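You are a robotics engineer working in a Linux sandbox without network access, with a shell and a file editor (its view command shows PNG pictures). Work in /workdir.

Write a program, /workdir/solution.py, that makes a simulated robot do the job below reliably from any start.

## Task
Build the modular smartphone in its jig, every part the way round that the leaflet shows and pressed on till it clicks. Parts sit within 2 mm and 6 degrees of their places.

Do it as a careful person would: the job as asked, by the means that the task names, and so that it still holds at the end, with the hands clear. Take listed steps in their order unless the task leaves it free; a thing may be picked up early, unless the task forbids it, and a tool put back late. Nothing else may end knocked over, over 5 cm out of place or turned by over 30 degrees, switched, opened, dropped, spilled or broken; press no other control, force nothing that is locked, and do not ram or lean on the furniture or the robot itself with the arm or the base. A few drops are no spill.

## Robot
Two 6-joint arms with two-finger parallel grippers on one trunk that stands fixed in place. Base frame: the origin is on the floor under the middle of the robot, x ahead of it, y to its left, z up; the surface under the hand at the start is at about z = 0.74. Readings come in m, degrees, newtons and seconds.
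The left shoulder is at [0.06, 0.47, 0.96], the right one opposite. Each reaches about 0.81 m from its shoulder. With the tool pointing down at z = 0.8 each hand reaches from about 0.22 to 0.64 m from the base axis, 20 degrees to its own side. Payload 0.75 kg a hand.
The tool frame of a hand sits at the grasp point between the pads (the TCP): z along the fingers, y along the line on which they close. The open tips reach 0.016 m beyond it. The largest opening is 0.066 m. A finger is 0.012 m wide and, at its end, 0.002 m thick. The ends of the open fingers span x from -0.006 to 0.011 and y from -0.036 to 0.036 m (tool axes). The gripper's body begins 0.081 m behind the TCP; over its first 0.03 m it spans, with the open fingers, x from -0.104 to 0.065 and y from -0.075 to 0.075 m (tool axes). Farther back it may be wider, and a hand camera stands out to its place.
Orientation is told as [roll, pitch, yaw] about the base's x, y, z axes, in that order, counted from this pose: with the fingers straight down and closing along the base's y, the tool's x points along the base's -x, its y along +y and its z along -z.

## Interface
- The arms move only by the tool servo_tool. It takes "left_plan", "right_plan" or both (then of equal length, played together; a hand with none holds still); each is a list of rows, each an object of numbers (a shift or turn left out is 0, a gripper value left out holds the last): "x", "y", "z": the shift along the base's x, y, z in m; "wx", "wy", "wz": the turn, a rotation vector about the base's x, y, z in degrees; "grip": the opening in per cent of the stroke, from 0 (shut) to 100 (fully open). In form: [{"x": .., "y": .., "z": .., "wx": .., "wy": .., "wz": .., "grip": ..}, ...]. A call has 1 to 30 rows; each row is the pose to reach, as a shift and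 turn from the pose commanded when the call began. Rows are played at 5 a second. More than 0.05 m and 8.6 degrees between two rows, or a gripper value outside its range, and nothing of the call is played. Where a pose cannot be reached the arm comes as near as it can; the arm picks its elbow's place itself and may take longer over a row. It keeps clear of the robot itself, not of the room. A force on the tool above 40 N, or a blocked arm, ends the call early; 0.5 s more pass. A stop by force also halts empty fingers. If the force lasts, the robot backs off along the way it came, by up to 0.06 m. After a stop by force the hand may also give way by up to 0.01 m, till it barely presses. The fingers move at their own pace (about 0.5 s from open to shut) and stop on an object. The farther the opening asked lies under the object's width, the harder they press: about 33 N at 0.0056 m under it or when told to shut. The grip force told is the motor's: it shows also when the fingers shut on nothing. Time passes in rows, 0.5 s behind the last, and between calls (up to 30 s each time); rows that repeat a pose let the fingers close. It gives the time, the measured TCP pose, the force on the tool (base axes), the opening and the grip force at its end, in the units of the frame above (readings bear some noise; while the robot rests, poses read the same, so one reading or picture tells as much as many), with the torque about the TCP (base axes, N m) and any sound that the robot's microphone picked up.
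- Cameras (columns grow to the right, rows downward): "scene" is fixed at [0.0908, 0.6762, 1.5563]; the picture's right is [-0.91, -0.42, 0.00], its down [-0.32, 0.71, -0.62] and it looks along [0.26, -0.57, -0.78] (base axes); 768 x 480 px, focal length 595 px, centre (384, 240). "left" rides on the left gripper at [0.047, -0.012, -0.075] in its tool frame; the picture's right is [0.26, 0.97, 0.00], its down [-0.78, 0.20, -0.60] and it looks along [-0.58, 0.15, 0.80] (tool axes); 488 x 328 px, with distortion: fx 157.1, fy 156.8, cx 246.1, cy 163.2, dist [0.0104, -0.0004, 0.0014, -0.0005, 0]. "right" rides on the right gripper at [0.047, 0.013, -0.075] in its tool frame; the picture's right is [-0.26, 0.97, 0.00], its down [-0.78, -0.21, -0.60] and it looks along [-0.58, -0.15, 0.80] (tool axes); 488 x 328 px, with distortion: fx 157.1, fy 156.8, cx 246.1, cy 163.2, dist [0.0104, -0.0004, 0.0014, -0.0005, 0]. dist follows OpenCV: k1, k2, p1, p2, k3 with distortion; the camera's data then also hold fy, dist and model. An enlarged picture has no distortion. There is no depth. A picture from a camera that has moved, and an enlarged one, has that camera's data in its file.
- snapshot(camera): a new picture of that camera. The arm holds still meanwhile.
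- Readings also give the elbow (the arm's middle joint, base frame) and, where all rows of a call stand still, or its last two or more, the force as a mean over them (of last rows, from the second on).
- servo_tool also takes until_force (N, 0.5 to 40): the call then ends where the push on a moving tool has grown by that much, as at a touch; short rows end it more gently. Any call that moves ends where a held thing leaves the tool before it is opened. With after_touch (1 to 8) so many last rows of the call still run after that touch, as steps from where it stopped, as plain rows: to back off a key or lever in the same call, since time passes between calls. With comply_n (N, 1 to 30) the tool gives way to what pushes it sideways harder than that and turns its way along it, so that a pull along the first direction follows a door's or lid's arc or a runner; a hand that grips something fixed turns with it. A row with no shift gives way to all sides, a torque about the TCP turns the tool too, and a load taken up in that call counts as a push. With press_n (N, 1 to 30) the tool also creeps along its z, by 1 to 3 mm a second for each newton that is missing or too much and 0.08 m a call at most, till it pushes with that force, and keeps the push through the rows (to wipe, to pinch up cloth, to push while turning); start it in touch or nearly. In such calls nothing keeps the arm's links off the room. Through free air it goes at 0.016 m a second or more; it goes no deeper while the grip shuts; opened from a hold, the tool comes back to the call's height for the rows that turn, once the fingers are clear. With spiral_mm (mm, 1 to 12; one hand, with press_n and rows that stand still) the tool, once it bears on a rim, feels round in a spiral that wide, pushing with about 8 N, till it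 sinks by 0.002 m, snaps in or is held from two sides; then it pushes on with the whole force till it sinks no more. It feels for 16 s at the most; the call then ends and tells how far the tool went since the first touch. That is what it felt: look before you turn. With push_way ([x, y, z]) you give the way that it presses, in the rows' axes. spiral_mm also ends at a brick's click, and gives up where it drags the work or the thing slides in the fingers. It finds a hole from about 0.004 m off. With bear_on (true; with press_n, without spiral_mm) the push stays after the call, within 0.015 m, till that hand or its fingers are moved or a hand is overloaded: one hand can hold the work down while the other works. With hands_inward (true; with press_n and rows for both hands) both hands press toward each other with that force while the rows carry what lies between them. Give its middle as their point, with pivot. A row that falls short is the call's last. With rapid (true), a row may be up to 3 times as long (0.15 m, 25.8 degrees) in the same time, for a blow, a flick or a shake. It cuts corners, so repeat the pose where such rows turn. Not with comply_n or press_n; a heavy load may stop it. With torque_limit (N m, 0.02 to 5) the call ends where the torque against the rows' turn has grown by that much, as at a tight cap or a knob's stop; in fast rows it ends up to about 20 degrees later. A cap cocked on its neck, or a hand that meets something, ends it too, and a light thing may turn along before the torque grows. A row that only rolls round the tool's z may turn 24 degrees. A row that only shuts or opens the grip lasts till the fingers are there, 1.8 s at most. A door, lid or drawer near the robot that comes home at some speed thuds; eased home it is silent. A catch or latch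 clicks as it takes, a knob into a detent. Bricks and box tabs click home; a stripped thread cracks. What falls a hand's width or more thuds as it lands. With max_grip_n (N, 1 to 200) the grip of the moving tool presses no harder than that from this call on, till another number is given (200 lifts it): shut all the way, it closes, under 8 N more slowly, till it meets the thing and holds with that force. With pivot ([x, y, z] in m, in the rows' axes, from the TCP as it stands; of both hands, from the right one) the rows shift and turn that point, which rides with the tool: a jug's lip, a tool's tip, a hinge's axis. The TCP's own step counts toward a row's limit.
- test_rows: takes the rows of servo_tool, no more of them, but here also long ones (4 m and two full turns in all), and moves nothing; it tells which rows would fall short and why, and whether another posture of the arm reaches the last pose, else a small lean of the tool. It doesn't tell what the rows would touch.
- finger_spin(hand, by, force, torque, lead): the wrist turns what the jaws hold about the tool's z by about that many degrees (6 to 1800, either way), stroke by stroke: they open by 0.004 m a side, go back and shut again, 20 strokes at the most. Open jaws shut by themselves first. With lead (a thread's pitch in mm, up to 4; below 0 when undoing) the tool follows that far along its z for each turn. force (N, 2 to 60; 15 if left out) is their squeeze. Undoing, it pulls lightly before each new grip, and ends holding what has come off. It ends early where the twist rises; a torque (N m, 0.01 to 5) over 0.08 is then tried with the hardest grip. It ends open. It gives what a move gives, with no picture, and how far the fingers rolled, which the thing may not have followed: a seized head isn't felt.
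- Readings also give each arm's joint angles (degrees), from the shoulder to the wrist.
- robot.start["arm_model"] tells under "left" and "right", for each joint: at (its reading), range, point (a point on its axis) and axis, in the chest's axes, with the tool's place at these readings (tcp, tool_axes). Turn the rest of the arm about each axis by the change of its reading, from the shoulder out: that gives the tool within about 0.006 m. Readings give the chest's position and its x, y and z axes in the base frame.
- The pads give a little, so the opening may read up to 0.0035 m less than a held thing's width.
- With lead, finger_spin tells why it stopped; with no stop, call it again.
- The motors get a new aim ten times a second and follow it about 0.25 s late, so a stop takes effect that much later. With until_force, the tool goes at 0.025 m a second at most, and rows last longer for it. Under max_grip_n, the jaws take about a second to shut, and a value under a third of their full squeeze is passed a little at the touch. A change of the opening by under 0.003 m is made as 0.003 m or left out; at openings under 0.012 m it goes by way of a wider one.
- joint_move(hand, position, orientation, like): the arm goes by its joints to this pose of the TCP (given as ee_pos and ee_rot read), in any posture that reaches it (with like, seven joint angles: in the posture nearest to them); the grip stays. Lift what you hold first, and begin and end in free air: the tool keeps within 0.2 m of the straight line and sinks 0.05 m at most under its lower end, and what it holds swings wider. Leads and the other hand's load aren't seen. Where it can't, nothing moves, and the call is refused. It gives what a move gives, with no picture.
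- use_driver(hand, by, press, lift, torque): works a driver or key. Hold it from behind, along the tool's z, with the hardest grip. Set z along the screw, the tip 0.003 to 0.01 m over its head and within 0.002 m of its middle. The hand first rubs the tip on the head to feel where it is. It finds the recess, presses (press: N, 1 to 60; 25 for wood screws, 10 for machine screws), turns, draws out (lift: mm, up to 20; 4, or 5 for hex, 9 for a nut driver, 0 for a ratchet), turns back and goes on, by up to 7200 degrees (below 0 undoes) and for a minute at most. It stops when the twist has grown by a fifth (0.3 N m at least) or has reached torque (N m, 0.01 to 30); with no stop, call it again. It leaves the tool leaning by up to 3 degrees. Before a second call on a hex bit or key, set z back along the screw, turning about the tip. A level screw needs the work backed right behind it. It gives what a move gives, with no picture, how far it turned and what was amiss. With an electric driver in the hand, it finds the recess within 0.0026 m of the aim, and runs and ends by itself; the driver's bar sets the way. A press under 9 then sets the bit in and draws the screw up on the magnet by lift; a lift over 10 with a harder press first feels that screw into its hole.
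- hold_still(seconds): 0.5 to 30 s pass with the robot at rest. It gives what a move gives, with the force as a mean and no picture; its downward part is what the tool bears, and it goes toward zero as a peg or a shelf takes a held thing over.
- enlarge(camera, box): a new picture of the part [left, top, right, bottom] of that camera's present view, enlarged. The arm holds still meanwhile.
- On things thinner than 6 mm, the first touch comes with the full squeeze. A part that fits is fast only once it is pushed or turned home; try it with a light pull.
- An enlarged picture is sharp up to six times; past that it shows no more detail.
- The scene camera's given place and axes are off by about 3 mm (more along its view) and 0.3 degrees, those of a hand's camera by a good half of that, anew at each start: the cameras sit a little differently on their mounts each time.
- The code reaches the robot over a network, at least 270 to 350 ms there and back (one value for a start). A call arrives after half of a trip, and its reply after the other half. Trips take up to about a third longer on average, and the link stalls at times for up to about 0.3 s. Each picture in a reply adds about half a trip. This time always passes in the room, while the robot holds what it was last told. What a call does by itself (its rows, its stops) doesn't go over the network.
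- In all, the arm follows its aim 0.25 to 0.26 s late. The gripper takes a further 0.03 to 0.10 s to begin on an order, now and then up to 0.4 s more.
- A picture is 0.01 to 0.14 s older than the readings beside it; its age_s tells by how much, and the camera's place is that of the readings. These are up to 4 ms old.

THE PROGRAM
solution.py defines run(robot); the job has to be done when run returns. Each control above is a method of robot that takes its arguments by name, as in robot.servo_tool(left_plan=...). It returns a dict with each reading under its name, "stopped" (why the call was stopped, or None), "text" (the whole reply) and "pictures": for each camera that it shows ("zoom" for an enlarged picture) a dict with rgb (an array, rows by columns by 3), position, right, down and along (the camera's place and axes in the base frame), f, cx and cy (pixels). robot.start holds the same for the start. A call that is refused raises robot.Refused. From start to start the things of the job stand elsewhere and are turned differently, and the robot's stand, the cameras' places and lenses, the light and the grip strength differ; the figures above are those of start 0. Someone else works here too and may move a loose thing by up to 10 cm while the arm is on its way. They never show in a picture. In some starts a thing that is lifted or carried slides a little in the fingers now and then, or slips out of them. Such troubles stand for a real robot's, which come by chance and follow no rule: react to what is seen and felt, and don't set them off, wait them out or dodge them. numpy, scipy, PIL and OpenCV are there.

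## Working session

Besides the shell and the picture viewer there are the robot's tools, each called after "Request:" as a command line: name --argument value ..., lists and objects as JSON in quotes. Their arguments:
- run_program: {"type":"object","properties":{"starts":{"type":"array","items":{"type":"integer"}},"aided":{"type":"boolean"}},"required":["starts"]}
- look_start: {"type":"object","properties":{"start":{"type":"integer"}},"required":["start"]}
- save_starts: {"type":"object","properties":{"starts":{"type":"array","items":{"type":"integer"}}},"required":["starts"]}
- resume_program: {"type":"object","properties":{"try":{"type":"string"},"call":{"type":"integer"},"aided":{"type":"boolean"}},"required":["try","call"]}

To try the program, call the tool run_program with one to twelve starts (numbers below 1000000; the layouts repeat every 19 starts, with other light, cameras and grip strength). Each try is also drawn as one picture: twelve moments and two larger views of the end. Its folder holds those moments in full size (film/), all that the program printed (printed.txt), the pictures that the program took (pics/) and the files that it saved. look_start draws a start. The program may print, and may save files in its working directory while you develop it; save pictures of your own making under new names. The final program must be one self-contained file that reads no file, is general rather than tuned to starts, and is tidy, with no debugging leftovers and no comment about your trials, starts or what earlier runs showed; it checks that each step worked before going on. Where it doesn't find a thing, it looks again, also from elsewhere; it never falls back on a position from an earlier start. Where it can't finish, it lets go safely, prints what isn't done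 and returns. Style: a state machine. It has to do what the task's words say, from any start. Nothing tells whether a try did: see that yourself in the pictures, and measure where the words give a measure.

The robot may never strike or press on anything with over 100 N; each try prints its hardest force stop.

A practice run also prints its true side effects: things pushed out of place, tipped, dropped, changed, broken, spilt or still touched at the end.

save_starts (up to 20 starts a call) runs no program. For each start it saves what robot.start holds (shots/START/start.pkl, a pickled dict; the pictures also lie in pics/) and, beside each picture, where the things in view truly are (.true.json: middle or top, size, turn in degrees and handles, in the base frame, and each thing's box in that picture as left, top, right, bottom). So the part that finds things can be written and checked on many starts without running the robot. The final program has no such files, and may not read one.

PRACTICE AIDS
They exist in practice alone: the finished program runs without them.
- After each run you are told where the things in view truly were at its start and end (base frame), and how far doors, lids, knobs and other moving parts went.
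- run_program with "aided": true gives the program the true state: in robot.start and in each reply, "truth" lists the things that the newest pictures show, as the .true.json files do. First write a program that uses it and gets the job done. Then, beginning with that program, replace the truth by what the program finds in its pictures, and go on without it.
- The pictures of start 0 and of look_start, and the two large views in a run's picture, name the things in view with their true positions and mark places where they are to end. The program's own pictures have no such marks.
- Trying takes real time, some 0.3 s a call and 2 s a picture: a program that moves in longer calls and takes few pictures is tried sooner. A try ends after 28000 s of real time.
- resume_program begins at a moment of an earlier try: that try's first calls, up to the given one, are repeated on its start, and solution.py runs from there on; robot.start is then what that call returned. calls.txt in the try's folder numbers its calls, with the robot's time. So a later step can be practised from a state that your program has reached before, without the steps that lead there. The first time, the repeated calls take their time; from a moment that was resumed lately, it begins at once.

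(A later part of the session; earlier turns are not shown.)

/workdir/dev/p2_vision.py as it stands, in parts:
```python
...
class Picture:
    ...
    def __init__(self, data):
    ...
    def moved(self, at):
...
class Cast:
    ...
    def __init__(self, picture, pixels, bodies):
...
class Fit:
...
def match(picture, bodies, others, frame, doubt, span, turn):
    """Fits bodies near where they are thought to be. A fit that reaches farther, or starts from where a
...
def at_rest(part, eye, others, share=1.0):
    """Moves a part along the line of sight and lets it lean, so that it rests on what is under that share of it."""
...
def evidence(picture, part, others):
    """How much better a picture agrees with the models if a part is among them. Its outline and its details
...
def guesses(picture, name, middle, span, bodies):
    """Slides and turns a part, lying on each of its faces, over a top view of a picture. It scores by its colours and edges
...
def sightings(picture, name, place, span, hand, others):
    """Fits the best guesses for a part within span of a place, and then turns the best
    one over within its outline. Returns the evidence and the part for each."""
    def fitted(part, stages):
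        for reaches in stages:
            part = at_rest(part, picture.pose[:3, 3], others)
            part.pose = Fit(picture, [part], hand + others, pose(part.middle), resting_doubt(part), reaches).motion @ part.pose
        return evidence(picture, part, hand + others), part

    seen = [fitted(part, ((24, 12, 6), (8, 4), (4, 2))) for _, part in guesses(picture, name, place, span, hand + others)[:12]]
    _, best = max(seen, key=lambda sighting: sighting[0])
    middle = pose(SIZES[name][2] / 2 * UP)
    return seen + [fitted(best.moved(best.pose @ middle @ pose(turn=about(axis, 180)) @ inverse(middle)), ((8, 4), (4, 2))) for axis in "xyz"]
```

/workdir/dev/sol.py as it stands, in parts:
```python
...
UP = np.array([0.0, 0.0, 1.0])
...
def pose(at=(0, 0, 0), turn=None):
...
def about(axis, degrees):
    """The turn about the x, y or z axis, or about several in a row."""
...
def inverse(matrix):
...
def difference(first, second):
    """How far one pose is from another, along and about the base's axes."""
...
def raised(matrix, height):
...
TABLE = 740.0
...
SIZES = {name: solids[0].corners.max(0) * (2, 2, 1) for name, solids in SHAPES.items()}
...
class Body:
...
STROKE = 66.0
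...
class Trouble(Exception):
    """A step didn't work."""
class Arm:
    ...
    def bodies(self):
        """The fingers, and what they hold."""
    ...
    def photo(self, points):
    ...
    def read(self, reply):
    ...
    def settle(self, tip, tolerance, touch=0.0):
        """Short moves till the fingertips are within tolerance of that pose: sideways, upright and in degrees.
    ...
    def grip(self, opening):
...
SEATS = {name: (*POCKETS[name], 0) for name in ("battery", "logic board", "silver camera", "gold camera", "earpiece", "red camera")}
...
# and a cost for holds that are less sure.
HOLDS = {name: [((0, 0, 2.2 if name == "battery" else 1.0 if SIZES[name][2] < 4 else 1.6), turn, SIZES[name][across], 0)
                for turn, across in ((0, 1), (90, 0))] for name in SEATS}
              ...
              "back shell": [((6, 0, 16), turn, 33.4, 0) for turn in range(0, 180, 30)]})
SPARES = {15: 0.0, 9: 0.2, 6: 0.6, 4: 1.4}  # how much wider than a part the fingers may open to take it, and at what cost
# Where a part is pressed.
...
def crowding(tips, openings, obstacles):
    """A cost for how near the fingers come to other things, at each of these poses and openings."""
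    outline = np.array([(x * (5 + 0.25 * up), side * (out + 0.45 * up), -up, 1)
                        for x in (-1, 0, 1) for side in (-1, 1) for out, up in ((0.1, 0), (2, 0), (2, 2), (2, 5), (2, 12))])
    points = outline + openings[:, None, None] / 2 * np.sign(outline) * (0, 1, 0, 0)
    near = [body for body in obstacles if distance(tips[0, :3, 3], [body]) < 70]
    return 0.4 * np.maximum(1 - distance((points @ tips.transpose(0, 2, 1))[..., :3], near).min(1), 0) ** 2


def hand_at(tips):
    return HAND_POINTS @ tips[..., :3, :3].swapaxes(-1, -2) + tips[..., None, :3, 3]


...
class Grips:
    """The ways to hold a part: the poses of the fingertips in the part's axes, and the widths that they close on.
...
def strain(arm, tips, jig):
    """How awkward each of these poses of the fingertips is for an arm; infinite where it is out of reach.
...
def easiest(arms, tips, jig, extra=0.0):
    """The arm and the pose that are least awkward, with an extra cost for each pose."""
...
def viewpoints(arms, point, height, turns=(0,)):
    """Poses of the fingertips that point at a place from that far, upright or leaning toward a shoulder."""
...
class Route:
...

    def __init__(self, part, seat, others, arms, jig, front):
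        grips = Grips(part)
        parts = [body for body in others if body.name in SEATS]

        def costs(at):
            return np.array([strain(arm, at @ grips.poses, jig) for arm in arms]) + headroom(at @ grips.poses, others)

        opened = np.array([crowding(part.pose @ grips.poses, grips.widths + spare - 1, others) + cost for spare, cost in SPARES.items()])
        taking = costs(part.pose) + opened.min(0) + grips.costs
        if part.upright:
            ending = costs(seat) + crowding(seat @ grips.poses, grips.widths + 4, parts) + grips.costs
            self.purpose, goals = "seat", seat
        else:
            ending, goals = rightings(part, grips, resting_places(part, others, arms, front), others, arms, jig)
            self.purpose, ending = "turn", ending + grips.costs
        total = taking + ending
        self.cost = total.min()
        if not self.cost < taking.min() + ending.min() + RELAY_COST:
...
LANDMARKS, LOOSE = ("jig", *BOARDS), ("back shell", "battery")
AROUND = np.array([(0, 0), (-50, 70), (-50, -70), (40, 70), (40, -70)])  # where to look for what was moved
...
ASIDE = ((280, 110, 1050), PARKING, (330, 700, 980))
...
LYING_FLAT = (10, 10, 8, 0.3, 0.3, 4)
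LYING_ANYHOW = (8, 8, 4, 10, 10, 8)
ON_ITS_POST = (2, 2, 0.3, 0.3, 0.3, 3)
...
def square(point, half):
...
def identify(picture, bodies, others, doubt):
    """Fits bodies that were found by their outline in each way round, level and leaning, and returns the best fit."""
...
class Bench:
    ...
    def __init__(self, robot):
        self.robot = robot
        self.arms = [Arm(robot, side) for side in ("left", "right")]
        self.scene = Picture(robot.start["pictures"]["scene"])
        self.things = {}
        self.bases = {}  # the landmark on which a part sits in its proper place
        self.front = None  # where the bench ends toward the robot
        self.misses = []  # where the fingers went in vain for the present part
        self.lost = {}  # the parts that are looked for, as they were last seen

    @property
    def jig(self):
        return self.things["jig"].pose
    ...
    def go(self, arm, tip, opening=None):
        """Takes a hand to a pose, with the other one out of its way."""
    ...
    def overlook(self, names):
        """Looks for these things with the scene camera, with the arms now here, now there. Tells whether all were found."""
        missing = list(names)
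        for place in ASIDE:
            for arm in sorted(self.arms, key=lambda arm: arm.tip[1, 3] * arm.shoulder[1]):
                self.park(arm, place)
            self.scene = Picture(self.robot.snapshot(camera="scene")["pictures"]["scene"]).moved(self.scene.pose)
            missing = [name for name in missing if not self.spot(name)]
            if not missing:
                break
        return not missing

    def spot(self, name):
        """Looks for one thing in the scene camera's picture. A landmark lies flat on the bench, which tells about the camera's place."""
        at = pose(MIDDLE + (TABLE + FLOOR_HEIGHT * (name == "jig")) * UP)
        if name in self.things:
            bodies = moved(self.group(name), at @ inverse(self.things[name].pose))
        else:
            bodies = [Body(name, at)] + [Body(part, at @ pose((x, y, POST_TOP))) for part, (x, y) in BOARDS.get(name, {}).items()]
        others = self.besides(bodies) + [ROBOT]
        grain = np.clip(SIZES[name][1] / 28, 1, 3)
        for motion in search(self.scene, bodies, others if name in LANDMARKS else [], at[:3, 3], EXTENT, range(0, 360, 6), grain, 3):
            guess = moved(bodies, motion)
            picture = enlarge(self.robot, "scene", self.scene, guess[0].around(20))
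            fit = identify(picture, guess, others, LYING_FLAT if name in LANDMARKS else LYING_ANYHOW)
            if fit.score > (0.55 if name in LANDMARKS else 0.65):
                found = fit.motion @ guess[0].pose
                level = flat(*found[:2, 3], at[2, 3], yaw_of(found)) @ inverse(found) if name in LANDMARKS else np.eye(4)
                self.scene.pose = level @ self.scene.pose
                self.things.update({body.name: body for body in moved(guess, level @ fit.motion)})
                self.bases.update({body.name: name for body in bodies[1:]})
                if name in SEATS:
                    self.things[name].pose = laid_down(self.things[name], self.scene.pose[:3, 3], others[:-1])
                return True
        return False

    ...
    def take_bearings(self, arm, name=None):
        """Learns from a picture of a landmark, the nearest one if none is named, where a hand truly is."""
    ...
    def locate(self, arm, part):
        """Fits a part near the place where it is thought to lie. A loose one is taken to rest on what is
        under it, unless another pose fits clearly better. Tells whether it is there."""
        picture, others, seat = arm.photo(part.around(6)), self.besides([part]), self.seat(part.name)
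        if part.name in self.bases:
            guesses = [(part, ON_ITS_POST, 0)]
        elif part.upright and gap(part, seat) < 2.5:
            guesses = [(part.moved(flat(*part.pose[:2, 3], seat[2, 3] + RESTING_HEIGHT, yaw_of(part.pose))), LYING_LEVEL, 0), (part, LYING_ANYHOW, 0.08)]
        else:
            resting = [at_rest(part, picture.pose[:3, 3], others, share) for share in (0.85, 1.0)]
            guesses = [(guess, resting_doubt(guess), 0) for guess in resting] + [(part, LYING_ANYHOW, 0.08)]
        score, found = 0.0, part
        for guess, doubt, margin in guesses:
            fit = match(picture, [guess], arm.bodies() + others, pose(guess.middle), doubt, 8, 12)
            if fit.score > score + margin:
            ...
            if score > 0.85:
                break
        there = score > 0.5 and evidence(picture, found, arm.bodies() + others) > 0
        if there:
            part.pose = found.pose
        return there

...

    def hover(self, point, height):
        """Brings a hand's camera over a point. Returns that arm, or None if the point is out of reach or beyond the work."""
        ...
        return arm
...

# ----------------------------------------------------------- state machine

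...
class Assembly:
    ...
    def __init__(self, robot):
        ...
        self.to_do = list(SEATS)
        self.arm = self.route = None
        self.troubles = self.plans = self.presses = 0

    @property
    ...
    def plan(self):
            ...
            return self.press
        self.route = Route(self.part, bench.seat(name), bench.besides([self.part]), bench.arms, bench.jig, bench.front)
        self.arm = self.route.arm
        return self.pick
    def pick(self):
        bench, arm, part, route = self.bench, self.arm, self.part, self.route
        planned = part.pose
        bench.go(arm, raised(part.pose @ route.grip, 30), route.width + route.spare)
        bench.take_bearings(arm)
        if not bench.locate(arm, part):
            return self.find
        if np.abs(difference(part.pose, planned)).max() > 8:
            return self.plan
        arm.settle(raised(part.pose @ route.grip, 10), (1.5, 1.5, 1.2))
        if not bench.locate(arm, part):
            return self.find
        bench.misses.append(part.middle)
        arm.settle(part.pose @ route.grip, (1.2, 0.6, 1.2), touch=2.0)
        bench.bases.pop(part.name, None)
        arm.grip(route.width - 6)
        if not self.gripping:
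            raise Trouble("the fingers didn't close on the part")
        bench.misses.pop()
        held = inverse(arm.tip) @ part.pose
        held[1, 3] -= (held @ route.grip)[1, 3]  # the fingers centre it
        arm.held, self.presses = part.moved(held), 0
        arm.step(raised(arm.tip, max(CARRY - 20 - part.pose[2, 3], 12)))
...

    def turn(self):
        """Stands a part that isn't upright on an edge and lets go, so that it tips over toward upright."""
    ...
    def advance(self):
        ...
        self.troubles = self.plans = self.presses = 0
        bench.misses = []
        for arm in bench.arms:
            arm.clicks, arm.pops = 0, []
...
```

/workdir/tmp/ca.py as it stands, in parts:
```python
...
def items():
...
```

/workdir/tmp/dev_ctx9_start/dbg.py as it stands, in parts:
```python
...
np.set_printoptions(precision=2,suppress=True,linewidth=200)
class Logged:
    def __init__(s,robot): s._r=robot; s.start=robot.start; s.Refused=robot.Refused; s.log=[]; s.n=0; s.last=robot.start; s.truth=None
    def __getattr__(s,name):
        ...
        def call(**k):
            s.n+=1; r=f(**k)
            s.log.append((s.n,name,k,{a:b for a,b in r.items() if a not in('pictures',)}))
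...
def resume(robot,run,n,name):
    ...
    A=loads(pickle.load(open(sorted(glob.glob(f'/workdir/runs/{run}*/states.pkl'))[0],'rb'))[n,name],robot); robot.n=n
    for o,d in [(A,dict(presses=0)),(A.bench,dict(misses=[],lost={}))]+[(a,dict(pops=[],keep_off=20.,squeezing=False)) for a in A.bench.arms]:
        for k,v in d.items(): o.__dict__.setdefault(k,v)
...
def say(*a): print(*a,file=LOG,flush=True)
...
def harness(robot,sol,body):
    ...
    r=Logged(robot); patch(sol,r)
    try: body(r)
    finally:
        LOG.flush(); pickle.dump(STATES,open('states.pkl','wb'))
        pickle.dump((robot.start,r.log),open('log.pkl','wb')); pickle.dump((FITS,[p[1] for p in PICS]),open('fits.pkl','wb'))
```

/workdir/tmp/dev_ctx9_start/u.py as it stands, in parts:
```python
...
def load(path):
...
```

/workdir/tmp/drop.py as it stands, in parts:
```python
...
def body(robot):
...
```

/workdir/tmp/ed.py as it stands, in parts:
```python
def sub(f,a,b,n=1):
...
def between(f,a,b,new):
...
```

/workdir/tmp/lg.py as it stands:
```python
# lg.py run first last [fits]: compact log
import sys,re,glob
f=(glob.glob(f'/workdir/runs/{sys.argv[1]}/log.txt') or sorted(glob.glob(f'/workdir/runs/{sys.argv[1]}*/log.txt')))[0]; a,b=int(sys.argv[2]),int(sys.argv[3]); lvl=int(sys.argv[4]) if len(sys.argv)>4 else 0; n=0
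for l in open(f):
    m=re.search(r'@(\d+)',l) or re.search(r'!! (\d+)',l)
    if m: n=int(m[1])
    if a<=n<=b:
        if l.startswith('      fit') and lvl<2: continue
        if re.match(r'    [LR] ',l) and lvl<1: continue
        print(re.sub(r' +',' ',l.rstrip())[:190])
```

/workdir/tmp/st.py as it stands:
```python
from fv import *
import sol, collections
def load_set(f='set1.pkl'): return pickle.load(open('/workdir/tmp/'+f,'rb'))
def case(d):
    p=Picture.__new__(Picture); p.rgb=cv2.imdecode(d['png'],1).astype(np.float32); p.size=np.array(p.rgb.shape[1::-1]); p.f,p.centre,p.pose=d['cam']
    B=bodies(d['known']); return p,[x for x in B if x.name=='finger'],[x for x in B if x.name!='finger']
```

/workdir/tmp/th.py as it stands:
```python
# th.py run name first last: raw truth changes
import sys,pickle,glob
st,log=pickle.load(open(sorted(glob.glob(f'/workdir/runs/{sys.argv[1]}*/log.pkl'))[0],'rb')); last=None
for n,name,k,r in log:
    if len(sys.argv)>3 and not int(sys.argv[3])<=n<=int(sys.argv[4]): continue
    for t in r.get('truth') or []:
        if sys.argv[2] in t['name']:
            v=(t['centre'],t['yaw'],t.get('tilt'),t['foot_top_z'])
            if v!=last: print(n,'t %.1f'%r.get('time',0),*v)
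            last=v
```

```bash
cd /workdir/tmp; cat > e11.py <<'EOF'
from ed import *
# --- planning
between(P,'HOLDS = {name:','SPARES =','''HOLDS = {name: [((*end * min(SIZES[name][1 - across] / 2 - 1, 6) * np.eye(2)[1 - across], 2.2 if name == "battery" else 1.0 if SIZES[name][2] < 4 else 1.6),
                 turn, SIZES[name][across], 1.5 * abs(end)) for turn, across in ((0, 1), (90, 0)) for end in (0, -1, 1)] for name in SEATS}
HOLDS.update({"socket board": [((0, 0, 1.0), 0, 28, 0), ((0, -8.5, 1.0), 90, 14, 3)],
              "flex strip": [((0, 0, 2.6), 0, 7.1, 0), ((0, 0, 3.2), 90, 22, 3)],
              "back shell": [((6, 0, 16), turn, 33.4, 0) for turn in range(0, 180, 30)]})
''')
sub(P,'for out, up in ((0.1, 0), (2, 0), (2, 2), (2, 5), (2, 12))])','for out, up in ((0.1, 0), *[(2, up) for up in (0, 2, 5, 8, 11, 15)])])')
sub(P,'''    def __init__(self, part, seat, others, arms, jig, front):
        grips = Grips(part)''','''    def __init__(self, part, seat, others, arms, jig, front, failed):
        grips = Grips(part)''')
sub(P,'''crowding(part.pose @ grips.poses, grips.widths + spare - 1, others) + cost for spare, cost in SPARES.items()])
        taking = costs(part.pose) + opened.min(0) + grips.costs
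''','''3 * crowding(tips, grips.widths + spare - 1, others) + cost for spare, cost in SPARES.items()])
        taking = costs(part.pose) + opened.min(0) + grips.costs + sum(4 * likeness(tips, tip) for tip in failed)
''')
sub(P,'''        grips = Grips(part)
        parts =''','''        grips = Grips(part)
        tips = part.pose @ grips.poses
        parts =''')
sub(P,'def hand_at(tips):','''def likeness(tips, tip):
    """How like one pose of the fingertips each of some others is (0 to 1)."""
    apart = np.sum((tips - tip)[:, :3, 2:] ** 2 / (0.3 ** 2, 6 ** 2), axis=(1, 2))
    return np.exp(-apart) * (tips[:, :3, 1] @ tip[:3, 1]) ** 2


def hand_at(tips):''')
# --- bench
sub(T,'''        self.misses = []  # where the fingers went in vain for the present part
        self.lost = {}  # the parts that are looked for, as they were last seen
''','''        self.lost = {}  # the parts that are looked for, as they were last seen
        self.hints = []  # where the scene camera's picture looked most like the thing that was last sought in it
        self.misses = []  # where the present part turned out not to be
''')
sub(T,'''            fit = identify(picture, guess, others, LYING_FLAT if name in LANDMARKS else LYING_ANYHOW)
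            if fit.score > (0.55 if name in LANDMARKS else 0.65):
                found = fit.motion @ guess[0].pose
''','''            fit = identify(picture, guess, others, LYING_FLAT if name in LANDMARKS else LYING_ANYHOW)
            found = fit.motion @ guess[0].pose
            self.hints.append((-fit.score, *guess[0].middle[:2]))
            if fit.score > 0.55 if name in LANDMARKS else fit.score > 0.65 and evidence(picture, Body(name, found), others) > 0.5:
''')
sub(T,'''        missing = list(names)
        for place in ASIDE:''','''        missing, self.hints = list(names), []
        for place in ASIDE:''')
sub(T,'''        there = score > 0.5 and evidence(picture, found, arm.bodies() + others) > 0
''','''        there = score > 0.42 and (part.name in self.bases or evidence(picture, found, arm.bodies() + others) > -0.1)
''')
between(T,'    def hover(self','# ----------------------------------------------------------- state machine','''    def sight(self, name, point, height, span):
        """Looks for a part within span of a point, with a hand at that height. Returns the evidence and the part for each sighting."""
        tips = viewpoints(self.arms, point, height, (-90, -60, -30, 0, 30, 60, 90))
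        if not self.front < point[0] < self.jig[0, 3] + 230 or min(strain(arm, tips, self.jig).min() for arm in self.arms) > 10:
            return []
        arm, tip = easiest(self.arms, tips, self.jig)
        try:
            self.go(arm, tip, STROKE)
            self.take_bearings(arm)
        except Trouble as trouble:
            print(f"looking for the {name}: {trouble}")
        picture = arm.photo(square(point, span + 0.25 * np.linalg.norm(SIZES[name])))
        seen = sightings(picture, name, point, span, arm.bodies(), list(self.things.values()))
        return [(weight - 0.5 * sum(np.linalg.norm(part.middle - miss) < 6 for miss in self.misses), part)
                for weight, part in seen if part.middle[0] > self.front]

    def suspects(self, name, places):
        """Yields the points around these places that look from high up as if the part lay there, each point once."""
        spots = []
        for place in places:
            for weight, part in sorted(self.sight(name, np.r_[place, TABLE + 10], 55, 70), key=lambda sighting: -sighting[0]):
                if weight > 0.1 and all(np.linalg.norm(part.middle - spot) > 12 for spot in spots):
                    spots.append(part.middle)
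                    yield part.middle

    def rounds(self, name, last):
        """Yields the spots for each round of the search, and the evidence that will do at its end: where the
        part was last seen and around there; where the scene camera hints at it; all over the bench."""
        if last:
            below = at_rest(last, last.middle + 100 * UP, list(self.things.values())).middle
            yield itertools.chain([below], self.suspects(name, below[:2] + AROUND)), 0.7
        self.overlook([name])
        self.things.pop(name, None)
        yield self.suspects(name, [hint[1:] for hint in sorted(self.hints)[:3]]), 1.0
        xs, ys = np.arange(max(self.front + 70, 260), self.jig[0, 3] + 200, 100), self.jig[1, 3] + np.arange(-500, 401, 100)
        start = (last.pose if last else self.jig)[:2, 3]
        yield self.suspects(name, sorted(itertools.product(xs, ys), key=lambda place: np.hypot(*(place - start)))), 0.2

    def find(self, name):
        """Looks closely at one spot after the other till a part is seen beyond doubt, or else takes the likeliest sighting.
        The way in which it last lay decides among those that look alike. Tells whether it was found."""
        self.bases.pop(name, None)
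        last = self.lost[name] = self.things.pop(name, self.lost.get(name))
        best, found = 0.0, None
        for spots, enough in self.rounds(name, last):
            for spot in spots:
                for weight, part in self.sight(name, spot, 35, 8 + 0.5 * np.linalg.norm(SIZES[name])):
                    weight -= np.linalg.norm(difference(part.pose, last.pose if last else self.jig)[3:]) / 1500
                    if weight > best:
                        best, found = weight, part
                if best > 1.2:
                    break
            if best > enough:
                self.things[name] = found
                return True
        return False


''')
sub(T,'''        self.arm = self.route = None
''','''        self.arm = self.route = None
        self.failed = []  # the poses in which the fingers failed to take the present part
''')
sub(T,'bench.arms, bench.jig, bench.front)\n        self.arm = self.route.arm','bench.arms, bench.jig, bench.front, self.failed)\n        self.arm = self.route.arm')
between(T,'        planned = part.pose\n','        held = inverse(arm.tip) @ part.pose','''        planned = part.pose
        self.failed.append(planned @ route.grip)
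        bench.go(arm, raised(part.pose @ route.grip, 30), route.width + route.spare)
        bench.take_bearings(arm)
        if not bench.locate(arm, part):
            return self.missed
        if np.abs(difference(part.pose, planned)).max() > 8:
            self.failed.pop()
            return self.plan
        arm.settle(raised(part.pose @ route.grip, 10), (1.5, 1.5, 1.2))
        if not bench.locate(arm, part):
            return self.missed
        arm.settle(part.pose @ route.grip, (1.2, 0.6, 1.2), touch=2.0 if part.upright else 3.0)
        bench.bases.pop(part.name, None)
        arm.grip(route.width - 6)
        if not self.gripping:
            bench.misses += [part.middle] * (arm.opening < 2)
            raise Trouble("the fingers didn't close on the part")
        self.failed.clear()
''')
sub(T,'''    def turn(self):''','''    def missed(self):
        """The part isn't seen where it was thought to be."""
        self.bench.misses.append(self.part.middle)
        return self.find

    def turn(self):''')
sub(T,'''        bench.misses = []
''','''        self.failed, bench.misses = [], []
''')
sub(V,'''    seen = [fitted(part, ((24, 12, 6), (8, 4), (4, 2))) for _, part in guesses(picture, name, place, span, hand + others)[:12]]
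    _, best = max(seen, key=lambda sighting: sighting[0])
    middle = pose(SIZES[name][2] / 2 * UP)
    return seen + [fitted(best.moved(best.pose @ middle @ pose(turn=about(axis, 180)) @ inverse(middle)), ((8, 4), (4, 2))) for axis in "xyz"]
''','''    seen = [fitted(part, ((24, 12, 6), (8, 4), (4, 2))) for _, part in guesses(picture, name, place, span, hand + others)[:12]]
    middle = pose(SIZES[name][2] / 2 * UP)
    for _, best in sorted(seen, key=lambda sighting: sighting[0])[-1:]:
        seen += [fitted(best.moved(best.pose @ middle @ pose(turn=about(axis, 180)) @ inverse(middle)), ((8, 4), (4, 2))) for axis in "xyz"]
    return seen
''')
EOF
python e11.py; cd ..; python dev/build.py; cat tmp/pl.py; cd tmp; cat > le.py <<'EOF'
from st import *
R=collections.defaultdict(list)
for d in load_set('set_loc.pkl'):
    p,h,o=case(d); part=Body(d['name'],d['fit'])
    if d['kind']=='seat': R[d['name']].append(evidence(p,part,h+o))
    elif d['name']=='card reader':
        g=Body(d['name'],d['guess']); f=match(p,[g],h+o,pose(g.middle),ON_ITS_POST,8,12); R['card post'].append(f.score); R['card shift'].append(-np.linalg.norm((f.motion@g.pose-d['fit'])[:3,3]))
for k,v in R.items(): print(k,np.sort(v)[[0,1,2,len(v)//2]])
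EOF
python le.py; python pe.py
```

```text
import sys; sys.path.insert(0,'dev')
from v import *
LL=pickle.load(open('tmp/layouts.pkl','rb'))
class R: start=pickle.load(open('shots/0/start.pkl','rb'))
arms=[Arm(R,'left'),Arm(R,'right')]
a=arms[0]; assert np.allclose(a.backward(a.forward(a.joints)),a.joints) and np.allclose(a.backward(np.array([a.forward(a.joints)]*2))[1],a.joints)
def tilt(T): return np.degrees(np.arccos(-T[2,2]))
print('   '+' '.join(n[:8].ljust(8) for n in SEATS))
for s in map(int,sys.argv[1:]) if sys.argv[1:] else LL:
    W={n:Body(n,p) for n,p in LL[s].items()}; jig=W['jig'].pose; row=[]; t=time.time()
    for n in SEATS:
        seat=jig@pose(SEATS[n]); txt=''
        for k in range(4):
            try: r=Route(W[n],seat,[b for m,b in W.items() if m!=n],arms,jig,jig[0,3]-236)
            except Trouble: txt+='XX'; break
            txt+='%s%d'%(r.arm.side[0].upper(),tilt(r.grip)+.5)+('x' if abs(r.grip[0,1])>.7 else 'y')
            if k==0: c=r.cost
            W[n].pose=r.goal
            if r.purpose=='seat': break
            txt+='(%d,%d,%d)'%tuple(r.goal[:3,3]-(0,0,740))
        W[n].pose=seat; row.append((txt+('!%d'%c if c>8 else '')).ljust(4))
    print('%2d'%s,' '.join(row),'%.0fs'%(time.time()-t),flush=True)
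battery [0.67 0.75 0.83 1.22]
logic board [1.37 1.42 1.45 1.5 ]
silver camera [1.67 1.68 1.69 1.78]
gold camera [1.56 1.56 1.59 1.7 ]
earpiece [0.82 0.95 0.99 1.33]
red camera [1.45 1.49 1.5  1.6 ]
vibration module [0.95 0.99 1.04 1.21]
headphone module [1.46 1.51 1.56 1.73]
socket board [0.97 1.5  1.54 1.68]
card post [0.69 0.69 0.69 0.97]
card shift [-0.27 -0.14 -0.09 -0.01]
card reader [0.35 0.37 0.92 1.58]
speaker [0.64 0.73 0.8  1.11]
flex strip [0.77 0.93 0.99 1.3 ]
back shell [1.85 1.97 1.99 2.2 ]
lens bezel [0.56 1.55 1.55 1.63]
chip shield [1.77 1.82 1.94 2.1 ]
true 707 [0.23 0.66 0.78 1.08 1.39 2.46] false 40 [2.88 2.85 2.82 2.77 2.74 2.72 2.72 2.71 2.7  2.7  2.69 2.64]
```

```bash
cd /workdir; sed -i 's/jig\[0,3\]-236)/jig[0,3]-236,[])/; s/+(.x. if abs(r.grip\[0,1\])>.7 else .y.)/+("x" if abs(r.grip[0,1])>.7 else "y")+("o" if n not in("back shell","socket board") and np.hypot(*r.grip[:2,3])>2.6 else "")/' tmp/pl.py; (python tmp/pl.py 0 1 2 3 4 5 6 7 8 > tmp/o0.txt 2>&1 & sleep 3; python tmp/pl.py 9 10 11 12 13 14 15 16 17 18 > tmp/o1.txt 2>&1; wait); cat tmp/o0.txt tmp/o1.txt | sed -E 's/\([-0-9,]*\)/>/g; s/ +/ /g'
```

```text
 battery logic bo silver c gold cam earpiece red came chip shi vibratio headphon socket b card rea speaker flex str back she lens bez
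 0 L12x!12 L0y L8y L0x L0y R0y>L0y L0x L0y R0x>L4x L0y L0y R0x>L0y L16y L0x L0x 14s
 1 R0x>L24x L0y L0x L0x L0y L0y L0x L0y L8y L0y L0y L20y L0y L0x L0x 6s
 2 L4y>L0x!17 L0y L0x L0x L0x L0y L0y L0x L0x L16x!8 L0y L8y L12x>L0y L8x L0x 8s
 3 R0x>L4x L0y L0x L0x L0y L8y L0x L0x R0y>L0x L0y L0y R0x>L0y L0y L0y L0x 12s
 4 L0x L0y L12y L0x L0y R0x>L0y L0x L0x R0y>L0x L0y L0y R4y>L0y L12y L0x L0x 15s
 5 R0x>L8x L0y L0x L0x L0y L0y L0y L0y L0y L0y L0y L4y L8y L8x L0x 5s
 6 R8x>L0x!17 L0y R4x>L4x L0x L0y R4y>L4y L0x L8y R4y L12y L8y R4y R12y L0y L0x 15s
 7 R4x>L8x!14 L0y R0y>L0x L4x L0y R0y>L0y L0x L16y R16y L24y L24y R12y R0y>L8y L8y L0x 16s
 8 R0x>L20x L8y R0x>L8x L12x L4y R0x>L0y L4y L0y>R16y R32x L0y>R24y!8 L0y>R40x!16 R24y R0y>L24y L16y L12x 28s
 battery logic bo silver c gold cam earpiece red came chip shi vibratio headphon socket b card rea speaker flex str back she lens bez
 9 L20x L0y L0x L0x L0y L12y L0x L0x R0y>L0x L0y L0y R0y>L0y L0y L0x L0x 11s
10 R12y>L0x L0y L0x L0x L0x L0y L0x L0x L4y L0y L0y L12y L0y L0x L0x 4s
11 R0y>L0x L0y L4y L0x L0y L20y L0x L0x R0x>L0y L0y L0y R0y>L0y L12y L0x L0x 16s
12 R24y>L8x!11 L0y L0x L0x L0y L16y L0y L0x R0x>L0y L0y L0y R0x>L0y L12y L0y L0x 13s
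13 R20x L0y R0y>L0x L0x L0y R0x>L0y L0y L8y R4y L12y L8y R4y R12y L0x L0x 13s
14 R0x>L0x!14 L0y R0y>L0x L0x L0y R0x>L4y L0y L4y R0y>L16y L8y L8y R4x>L0y R0y>L0y L0x L0x 24s
15 R4x>L16x L0y L4x L0x L0y L16y L0x L0x R20y L0y L0y R0y>L0y L12y L12x L8x 8s
16 R24x>L0x L0y L0x L0x L0y L12y L0x L0y R0y>L0x L0y L0y R12x>L0y L4y L0x L0x 11s
17 R20x>L20x!10 L0y R0x>L4x L0x L0y R0y>L8y L0y L0y R16y L0y L0y R12y R0y>L0y L4x L0x 12s
18 R20y>L0x!8 L0y L0x L0x L0y L0y L0x L0x L4y L0y L0y L12y L0y L12x L8x 4s
```

```bash
cd /workdir; python tmp/lg.py 033_start53 100 122 1 | head -30; python tmp/th.py 033_start53 logic 90 125 | head; python tmp/lg.py 033_start6 4395 4412 1 | head -16
```

```text
 L travel @100 (1) [-0.94 1.69 -0.31 0.1 0.14 0.24] Fz -0.7 open 0.0 r 451
 L settle @102 (1) [ 1.56 -0.73 1.3 0.22 -0.1 -0. ] Fz -0.7 open 0.0 r 454
 L land @103 (1) [ 1.04 -0.36 -0.54 0.55 0.33 0.09] Fz 5.1 open 0.0 r 453
 !! 104 None ['heard: snap']
 L press @105 (2) [377.12 144.2 763.35] Fz 3.0 open 0.0 r 455
== plan ['battery'] @106 t=267
== advance ['battery'] @106 t=267
== plan ['logic board'] @106 t=267
 route left tilt 0 width 40.0 + 15 cost 0.3 seat from [385.14 312.55 752. ] yaw -88 tilt 0
== pick ['logic board'] @106 t=267
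 L travel @107 (1) [-1.07 -2.28 -0.55 -0.15 0.13 -0.45] Fz -0.5 open 55.4 r 361
 L settle @111 (2) [-0.02 0.14 -0.31 -0.07 0.2 0.15] Fz 0.2 open 55.4 r 361
 L settle @114 (2) [ 0.16 -1.05 0.47 -0.31 0.2 0.66] Fz -0.5 open 55.4 r 362
 L grip @115 (1) [386.51 312.37 753.55] Fz 0.0 open 38.9 r 362
 !! 116 stopped in row 3 (left hand): the force on the tool passed its limit at 40 N (the readings are from after the stop); the commanded pose is now the measured one ['stopped in row 3 (le
 TROUBLE stopped in row 3 (left hand): the force on the tool passed its limit at 40 N (the readings are from after the stop); the commanded pose is now the measured one
== recover ['logic board'] @116 t=287
== put_aside ['logic board'] @117 t=291
 L travel @118 (1) [-1.23 -0.35 -0.29 -0.31 0.08 0.29] Fz -0.4 open 37.8 r 315
DROP logic board [350.92 348.14 791.49]
 L grip @119 (1) [351.06 348.73 791.49] Fz -0.9 open 47.8 r 315
 L grip @120 (1) [349.55 348.22 791.41] Fz -0.7 open 0.0 r 314
== recover ['logic board'] @120 t=300
== find ['logic board'] @121 t=302
 L travel @122 (1) [-1.25 2.62 -0.08 0.33 0.37 0.1 ] Fz -0.8 open 66.0 r 312
90 t 235.2 [0.382, 0.306, 0.754] -88.0 0 [0.752, 0.757]
115 t 285.2 [0.382, 0.307, 0.754] -87.0 0 [0.752, 0.757]
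116 t 286.7 [0.384, 0.304, 0.758] -88.0 2 [0.754, 0.761]
117 t 291.4 [0.384, 0.306, 0.789] -88.0 3 [0.785, 0.792]
118 t 296.3 [0.345, 0.342, 0.792] -23.0 3 [0.788, 0.795]
119 t 298.0 [0.345, 0.342, 0.747] -23.0 0 [0.745, 0.75]
 L travel @4395 (1) [ 1.24 0.56 -0.81 -0.25 -0.04 0.18] Fz 0.3 open 65.8 r 485
 L travel @4398 (1) [ 1.74 -1.56 1.49 0.09 -0.44 -0.24] Fz 0.1 open 65.8 r 441
== plan ['chip shield'] @4400 t=10830
 route left tilt 42 width 17.5 + 15 cost 15.0 turn [ 365.65 -140.99 747.02] lean 15 hand 35 from [445.14 295.9 755.06] yaw 175 tilt 92
== pick ['chip shield'] @4400 t=10830
 L travel @4401 (1) [-2.3 -0.79 -0.07 -0.12 0.2 -0.03] Fz -0.2 open 32.8 r 421
 L settle @4405 (2) [ 0.28 0.18 -1.03 -0.05 0.22 0.28] Fz -2.0 open 32.8 r 420
 !! 4407 stopped in row 8 (left hand): the force on the tool passed its limit at 47 N (the readings are from after the stop); the commanded pose is now the measured one ['stopped in row 8 (l
 L settle @4407 (1) [ 3.81 2.56 19.27 1.04 1.51 1.57] Fz 5.8 open 32.8 r 422
 TROUBLE stopped in row 8 (left hand): the force on the tool passed its limit at 47 N (the readings are from after the stop); the commanded pose is now the measured one
== recover ['chip shield'] @4407 t=10855
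== find ['chip shield'] @4408 t=10861
 L travel @4409 (1) [ 0.19 -0.44 -1.06 0.2 0.15 -0.09] Fz -0.1 open 65.8 r 420
== plan ['chip shield'] @4411 t=10867
 route left tilt 41 width 17.5 + 15 cost 14.7 turn [ 365.65 -140.99 747.02] lean 15 hand 35 from [441.4 297.21 755.06] yaw 175 tilt 91
== pick ['chip shield'] @4411 t=10867
```

```bash
cd /workdir; python - <<'EOF'
import pickle,glob,numpy as np
st,log=pickle.load(open('runs/033_start53/log.pkl','rb'))
for n,name,k,r in log[114:117]:
    print(n,[tuple(round(v*1000,1) if a in 'xyz' else round(v,2) for a,v in row.items()) for row in k['left_plan'][:4]],len(k['left_plan']),r['left_ee_pos'],r['left_wrist_force'],r['left_wrist_torque'],r['left_grip_width'],r['left_grasp_force'])
print(log[115][3]['text'][:900])
for d in sorted(glob.glob('runs/03[123]*/log.pkl')):
    st,log=pickle.load(open(d,'rb'))
    for n,name,k,r in log:
        if r.get('stopped') and 'left the tool' not in r['stopped']: print(d[5:16],n,r['stopped'][:90])
EOF
```

```text
115 [(0.0, 0.0, 0.0, 0.0, 0.0, 0.0, 51.52), (0.0, 0.0, 0.0, 0.0, 0.0, 0.0, 51.52), (0.0, 0.0, 0.0, 0.0, 0.0, 0.0, 51.52)] 3 [0.3828, 0.299, 0.7703] [-1.0, 0.4, -0.1] [-0.06, -0.06, -0.02] 0.0389 32.1
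116 [(2.4, -0.8, 4.9, -0.26, -0.68, -0.0), (2.4, -0.8, 7.2, -0.28, -0.71, -0.0), (2.4, -0.8, 9.4, -0.3, -0.74, -0.01), (2.4, -0.8, 11.7, -0.31, -0.77, -0.01)] 12 [0.384, 0.2971, 0.7735] [0.2, 0.2, 1.4] [0.08, 0.11, 0.04] 0.0378 28.5
117 [(4.4, -2.2, 5.5, -0.46, -0.9, -0.02), (4.4, -2.3, 7.8, -0.46, -0.9, -0.02), (4.4, -2.3, 10.2, -0.46, -0.9, -0.03), (4.4, -2.3, 12.5, -0.47, -0.9, -0.04)] 19 [0.3833, 0.2981, 0.8047] [2.1, -1.4, -0.4] [0.01, 0.06, -0.01] 0.0378 28.2
time: 286.7
left_ee_pos: [0.384, 0.2971, 0.7735]
left_ee_rot: [1.4, -1.5, -88.0]
left_wrist_force: [0.2, 0.2, 1.4]
left_wrist_torque: [0.08, 0.11, 0.04]
left_grip_width: 0.0378
left_grasp_force: 28.5
left_joint angles: [27.8, 24.0, 0.0, 118.2, 0.9, 35.9, -61.0]
left_elbow: [0.216, 0.3879, 1.2101]
right_ee_pos: [0.3011, -0.4492, 0.9942]
right_ee_rot: [-2.4, -0.2, 3.1]
right_wrist_force: [0.8, -0.1, 0.1]
right_wrist_torque: [-0.01, 0.02, -0.01]
right_grip_width: 0.0599
right_grasp_force: 0.0
right_joint angles: [7.0, -20.7, 0.0, 123.8, -2.5, 76.9, 4.4]
right_elbow: [0.01, -0.476, 1.262]
left joints allow a turn about the tool's z of: [110.0, -230.0]
chest position: [0.0, -0.0, 0.9599]
chest axes: [[1.0, 0.0, 0.0], [0.0, 1.0, 0.0], [0.0, 0.0, 1.0]]
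stops so far: 1, the hardest at 40 N
stopped in row 3 (left hand): the force on the tool passed its limit at 40 N (the readings are from after t
031_start13 446 stopped in row 30 (right hand): the force on the tool passed its limit at 40 N (the readin
031_start4/ 649 stopped in row 6 (left hand): the force on the tool passed its limit at 58 N (the readings
033_start53 116 stopped in row 3 (left hand): the force on the tool passed its limit at 40 N (the readings
033_start6/ 4407 stopped in row 8 (left hand): the force on the tool passed its limit at 47 N (the readings
```

```bash
cd /workdir; python - <<'EOF'
s=open('dev/dbg.py').read()
s=s.replace("            s.n+=1; r=f(**k)","            if s.n>=CAP: say('== cap [] @%d'%s.n); raise Cap()\n            s.n+=1; r=f(**k)")
s=s.replace("class Logged:","CAP=2600\nclass Cap(BaseException): pass\nclass Logged:")
s=s.replace("    try: body(r)\n","    try: body(r)\n    except Cap: print('call cap reached')\n")
s=s.replace("(A,dict(presses=0)),(A.bench,dict(misses=[],lost={}))","(A,dict(presses=0,failed=[])),(A.bench,dict(misses=[],lost={},hints=[]))")
open('dev/dbg.py','w').write(s)
EOF
python dev/build.py; cat > solution.py <<'EOF'
import sys; sys.path[:0]=['/workdir/dev','/workdir/tmp']
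import dbg; dbg.CAP=170
from drop import run
EOF
```

```text
(no output)
```

Request:
run_program --starts '[44,45]' --aided true

```text
start 44: the program ran to its end; ended at 430 s after 170 calls; force stops 0; side effects: modular logic is still touched; picture: runs/034_start44/film.png
truly, at the start (base frame, m): slim black battery middle [0.505, -0.199, 0.752], turned 11.0 degrees; green logic board middle [0.399, 0.233, 0.754], turned -100.0 degrees; blue socket board middle [0.265, 0.252, 0.755], turned -100.0 degrees; large silver camera middle [0.39, -0.145, 0.755], turned -95.0 degrees; gold camera middle [0.345, 0.303, 0.755], turned -100.0 degrees; small red camera middle [0.385, -0.205, 0.755], turned -95.0 degrees; grey earpiece middle [0.33, 0.245, 0.754], turned -100.0 degrees; black speaker box middle [0.46, -0.266, 0.755], turned -95.0 degrees; white card reader middle [0.355, 0.363, 0.754], turned -100.0 degrees; purple headphone module middle [0.385, -0.265, 0.755], turned -95.0 degrees; copper vibration module middle [0.414, 0.291, 0.754], turned -100.0 degrees; chip shield middle [0.424, 0.351, 0.754], turned -100.0 degrees; amber flex strip middle [0.323, -0.2, 0.755], turned -95.0 degrees; orange back shell middle [0.321, 0.024, 0.751], turned -82.0 degrees; black lens bezel middle [0.282, 0.35, 0.754], turned -100.0 degrees; smartphone frame middle [0.423, 0.04, 0.757], turned -90.0 degrees
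truly, at the end (base frame, m): slim black battery middle [0.423, 0.04, 0.761], turned -90.0 degrees; green logic board middle [0.414, 0.085, 0.769], turned -90.0 degrees; blue socket board middle [0.265, 0.252, 0.755], turned -100.0 degrees; large silver camera middle [0.39, -0.145, 0.755], turned -95.0 degrees; gold camera middle [0.345, 0.303, 0.755], turned -100.0 degrees; small red camera middle [0.385, -0.205, 0.755], turned -95.0 degrees; grey earpiece middle [0.33, 0.245, 0.754], turned -100.0 degrees; black speaker box middle [0.46, -0.266, 0.755], turned -95.0 degrees; white card reader middle [0.355, 0.363, 0.754], turned -100.0 degrees; purple headphone module middle [0.385, -0.265, 0.755], turned -95.0 degrees; copper vibration module middle [0.414, 0.291, 0.754], turned -100.0 degrees; chip shield middle [0.424, 0.351, 0.754], turned -100.0 degrees; amber flex strip middle [0.322, -0.2, 0.755], turned -95.0 degrees; orange back shell middle [0.321, 0.024, 0.751], turned -82.0 degrees; black lens bezel middle [0.282, 0.35, 0.754], turned -100.0 degrees; smartphone frame middle [0.423, 0.04, 0.757], turned -90.0 degrees
battery: clicked into its seat
logic board: stopped in row 9 (left hand): the held thing left the tool; the commanded pose is now the measured one
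call cap reached

start 45: the program ran to its end; ended at 449 s after 170 calls; force stops 0; side effects: none; picture: runs/034_start45/film.png
truly, at the start (base frame, m): slim black battery middle [0.541, -0.216, 0.753], turned 72.0 degrees; green logic board middle [0.445, 0.206, 0.754], turned -87.0 degrees; blue socket board middle [0.311, 0.195, 0.755], turned -87.0 degrees; large silver camera middle [0.448, -0.141, 0.755], turned -113.0 degrees; gold camera middle [0.377, 0.263, 0.755], turned -87.0 degrees; small red camera middle [0.424, -0.197, 0.755], turned -113.0 degrees; grey earpiece middle [0.375, 0.203, 0.754], turned -87.0 degrees; black speaker box middle [0.477, -0.278, 0.755], turned -113.0 degrees; white card reader middle [0.374, 0.323, 0.754], turned -87.0 degrees; purple headphone module middle [0.406, -0.254, 0.755], turned -113.0 degrees; copper vibration module middle [0.447, 0.267, 0.754], turned -87.0 degrees; chip shield middle [0.444, 0.327, 0.754], turned -87.0 degrees; amber flex strip middle [0.366, -0.172, 0.755], turned -113.0 degrees; orange back shell middle [0.36, 0.062, 0.751], turned -94.0 degrees; black lens bezel middle [0.306, 0.294, 0.754], turned -87.0 degrees; module board middle [0.438, -0.202, 0.746], turned -113.0 degrees
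truly, at the end (base frame, m): slim black battery middle [0.473, 0.04, 0.761], turned -90.0 degrees; green logic board middle [0.455, 0.136, 0.756], turned -89.0 degrees; blue socket board middle [0.311, 0.195, 0.755], turned -87.0 degrees; large silver camera middle [0.448, -0.141, 0.755], turned -113.0 degrees; gold camera middle [0.377, 0.263, 0.755], turned -87.0 degrees; small red camera middle [0.424, -0.197, 0.755], turned -113.0 degrees; grey earpiece middle [0.375, 0.203, 0.754], turned -87.0 degrees; black speaker box middle [0.477, -0.278, 0.755], turned -113.0 degrees; white card reader middle [0.374, 0.323, 0.754], turned -87.0 degrees; purple headphone module middle [0.406, -0.254, 0.755], turned -113.0 degrees; copper vibration module middle [0.447, 0.267, 0.754], turned -87.0 degrees; chip shield middle [0.444, 0.327, 0.754], turned -87.0 degrees; amber flex strip middle [0.366, -0.172, 0.755], turned -113.0 degrees; orange back shell middle [0.36, 0.062, 0.751], turned -94.0 degrees; black lens bezel middle [0.306, 0.294, 0.754], turned -87.0 degrees; smartphone frame middle [0.473, 0.04, 0.757], turned -90.0 degrees
battery: dropped on purpose
battery: clicked into its seat
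logic board: dropped on purpose
call cap reached
```

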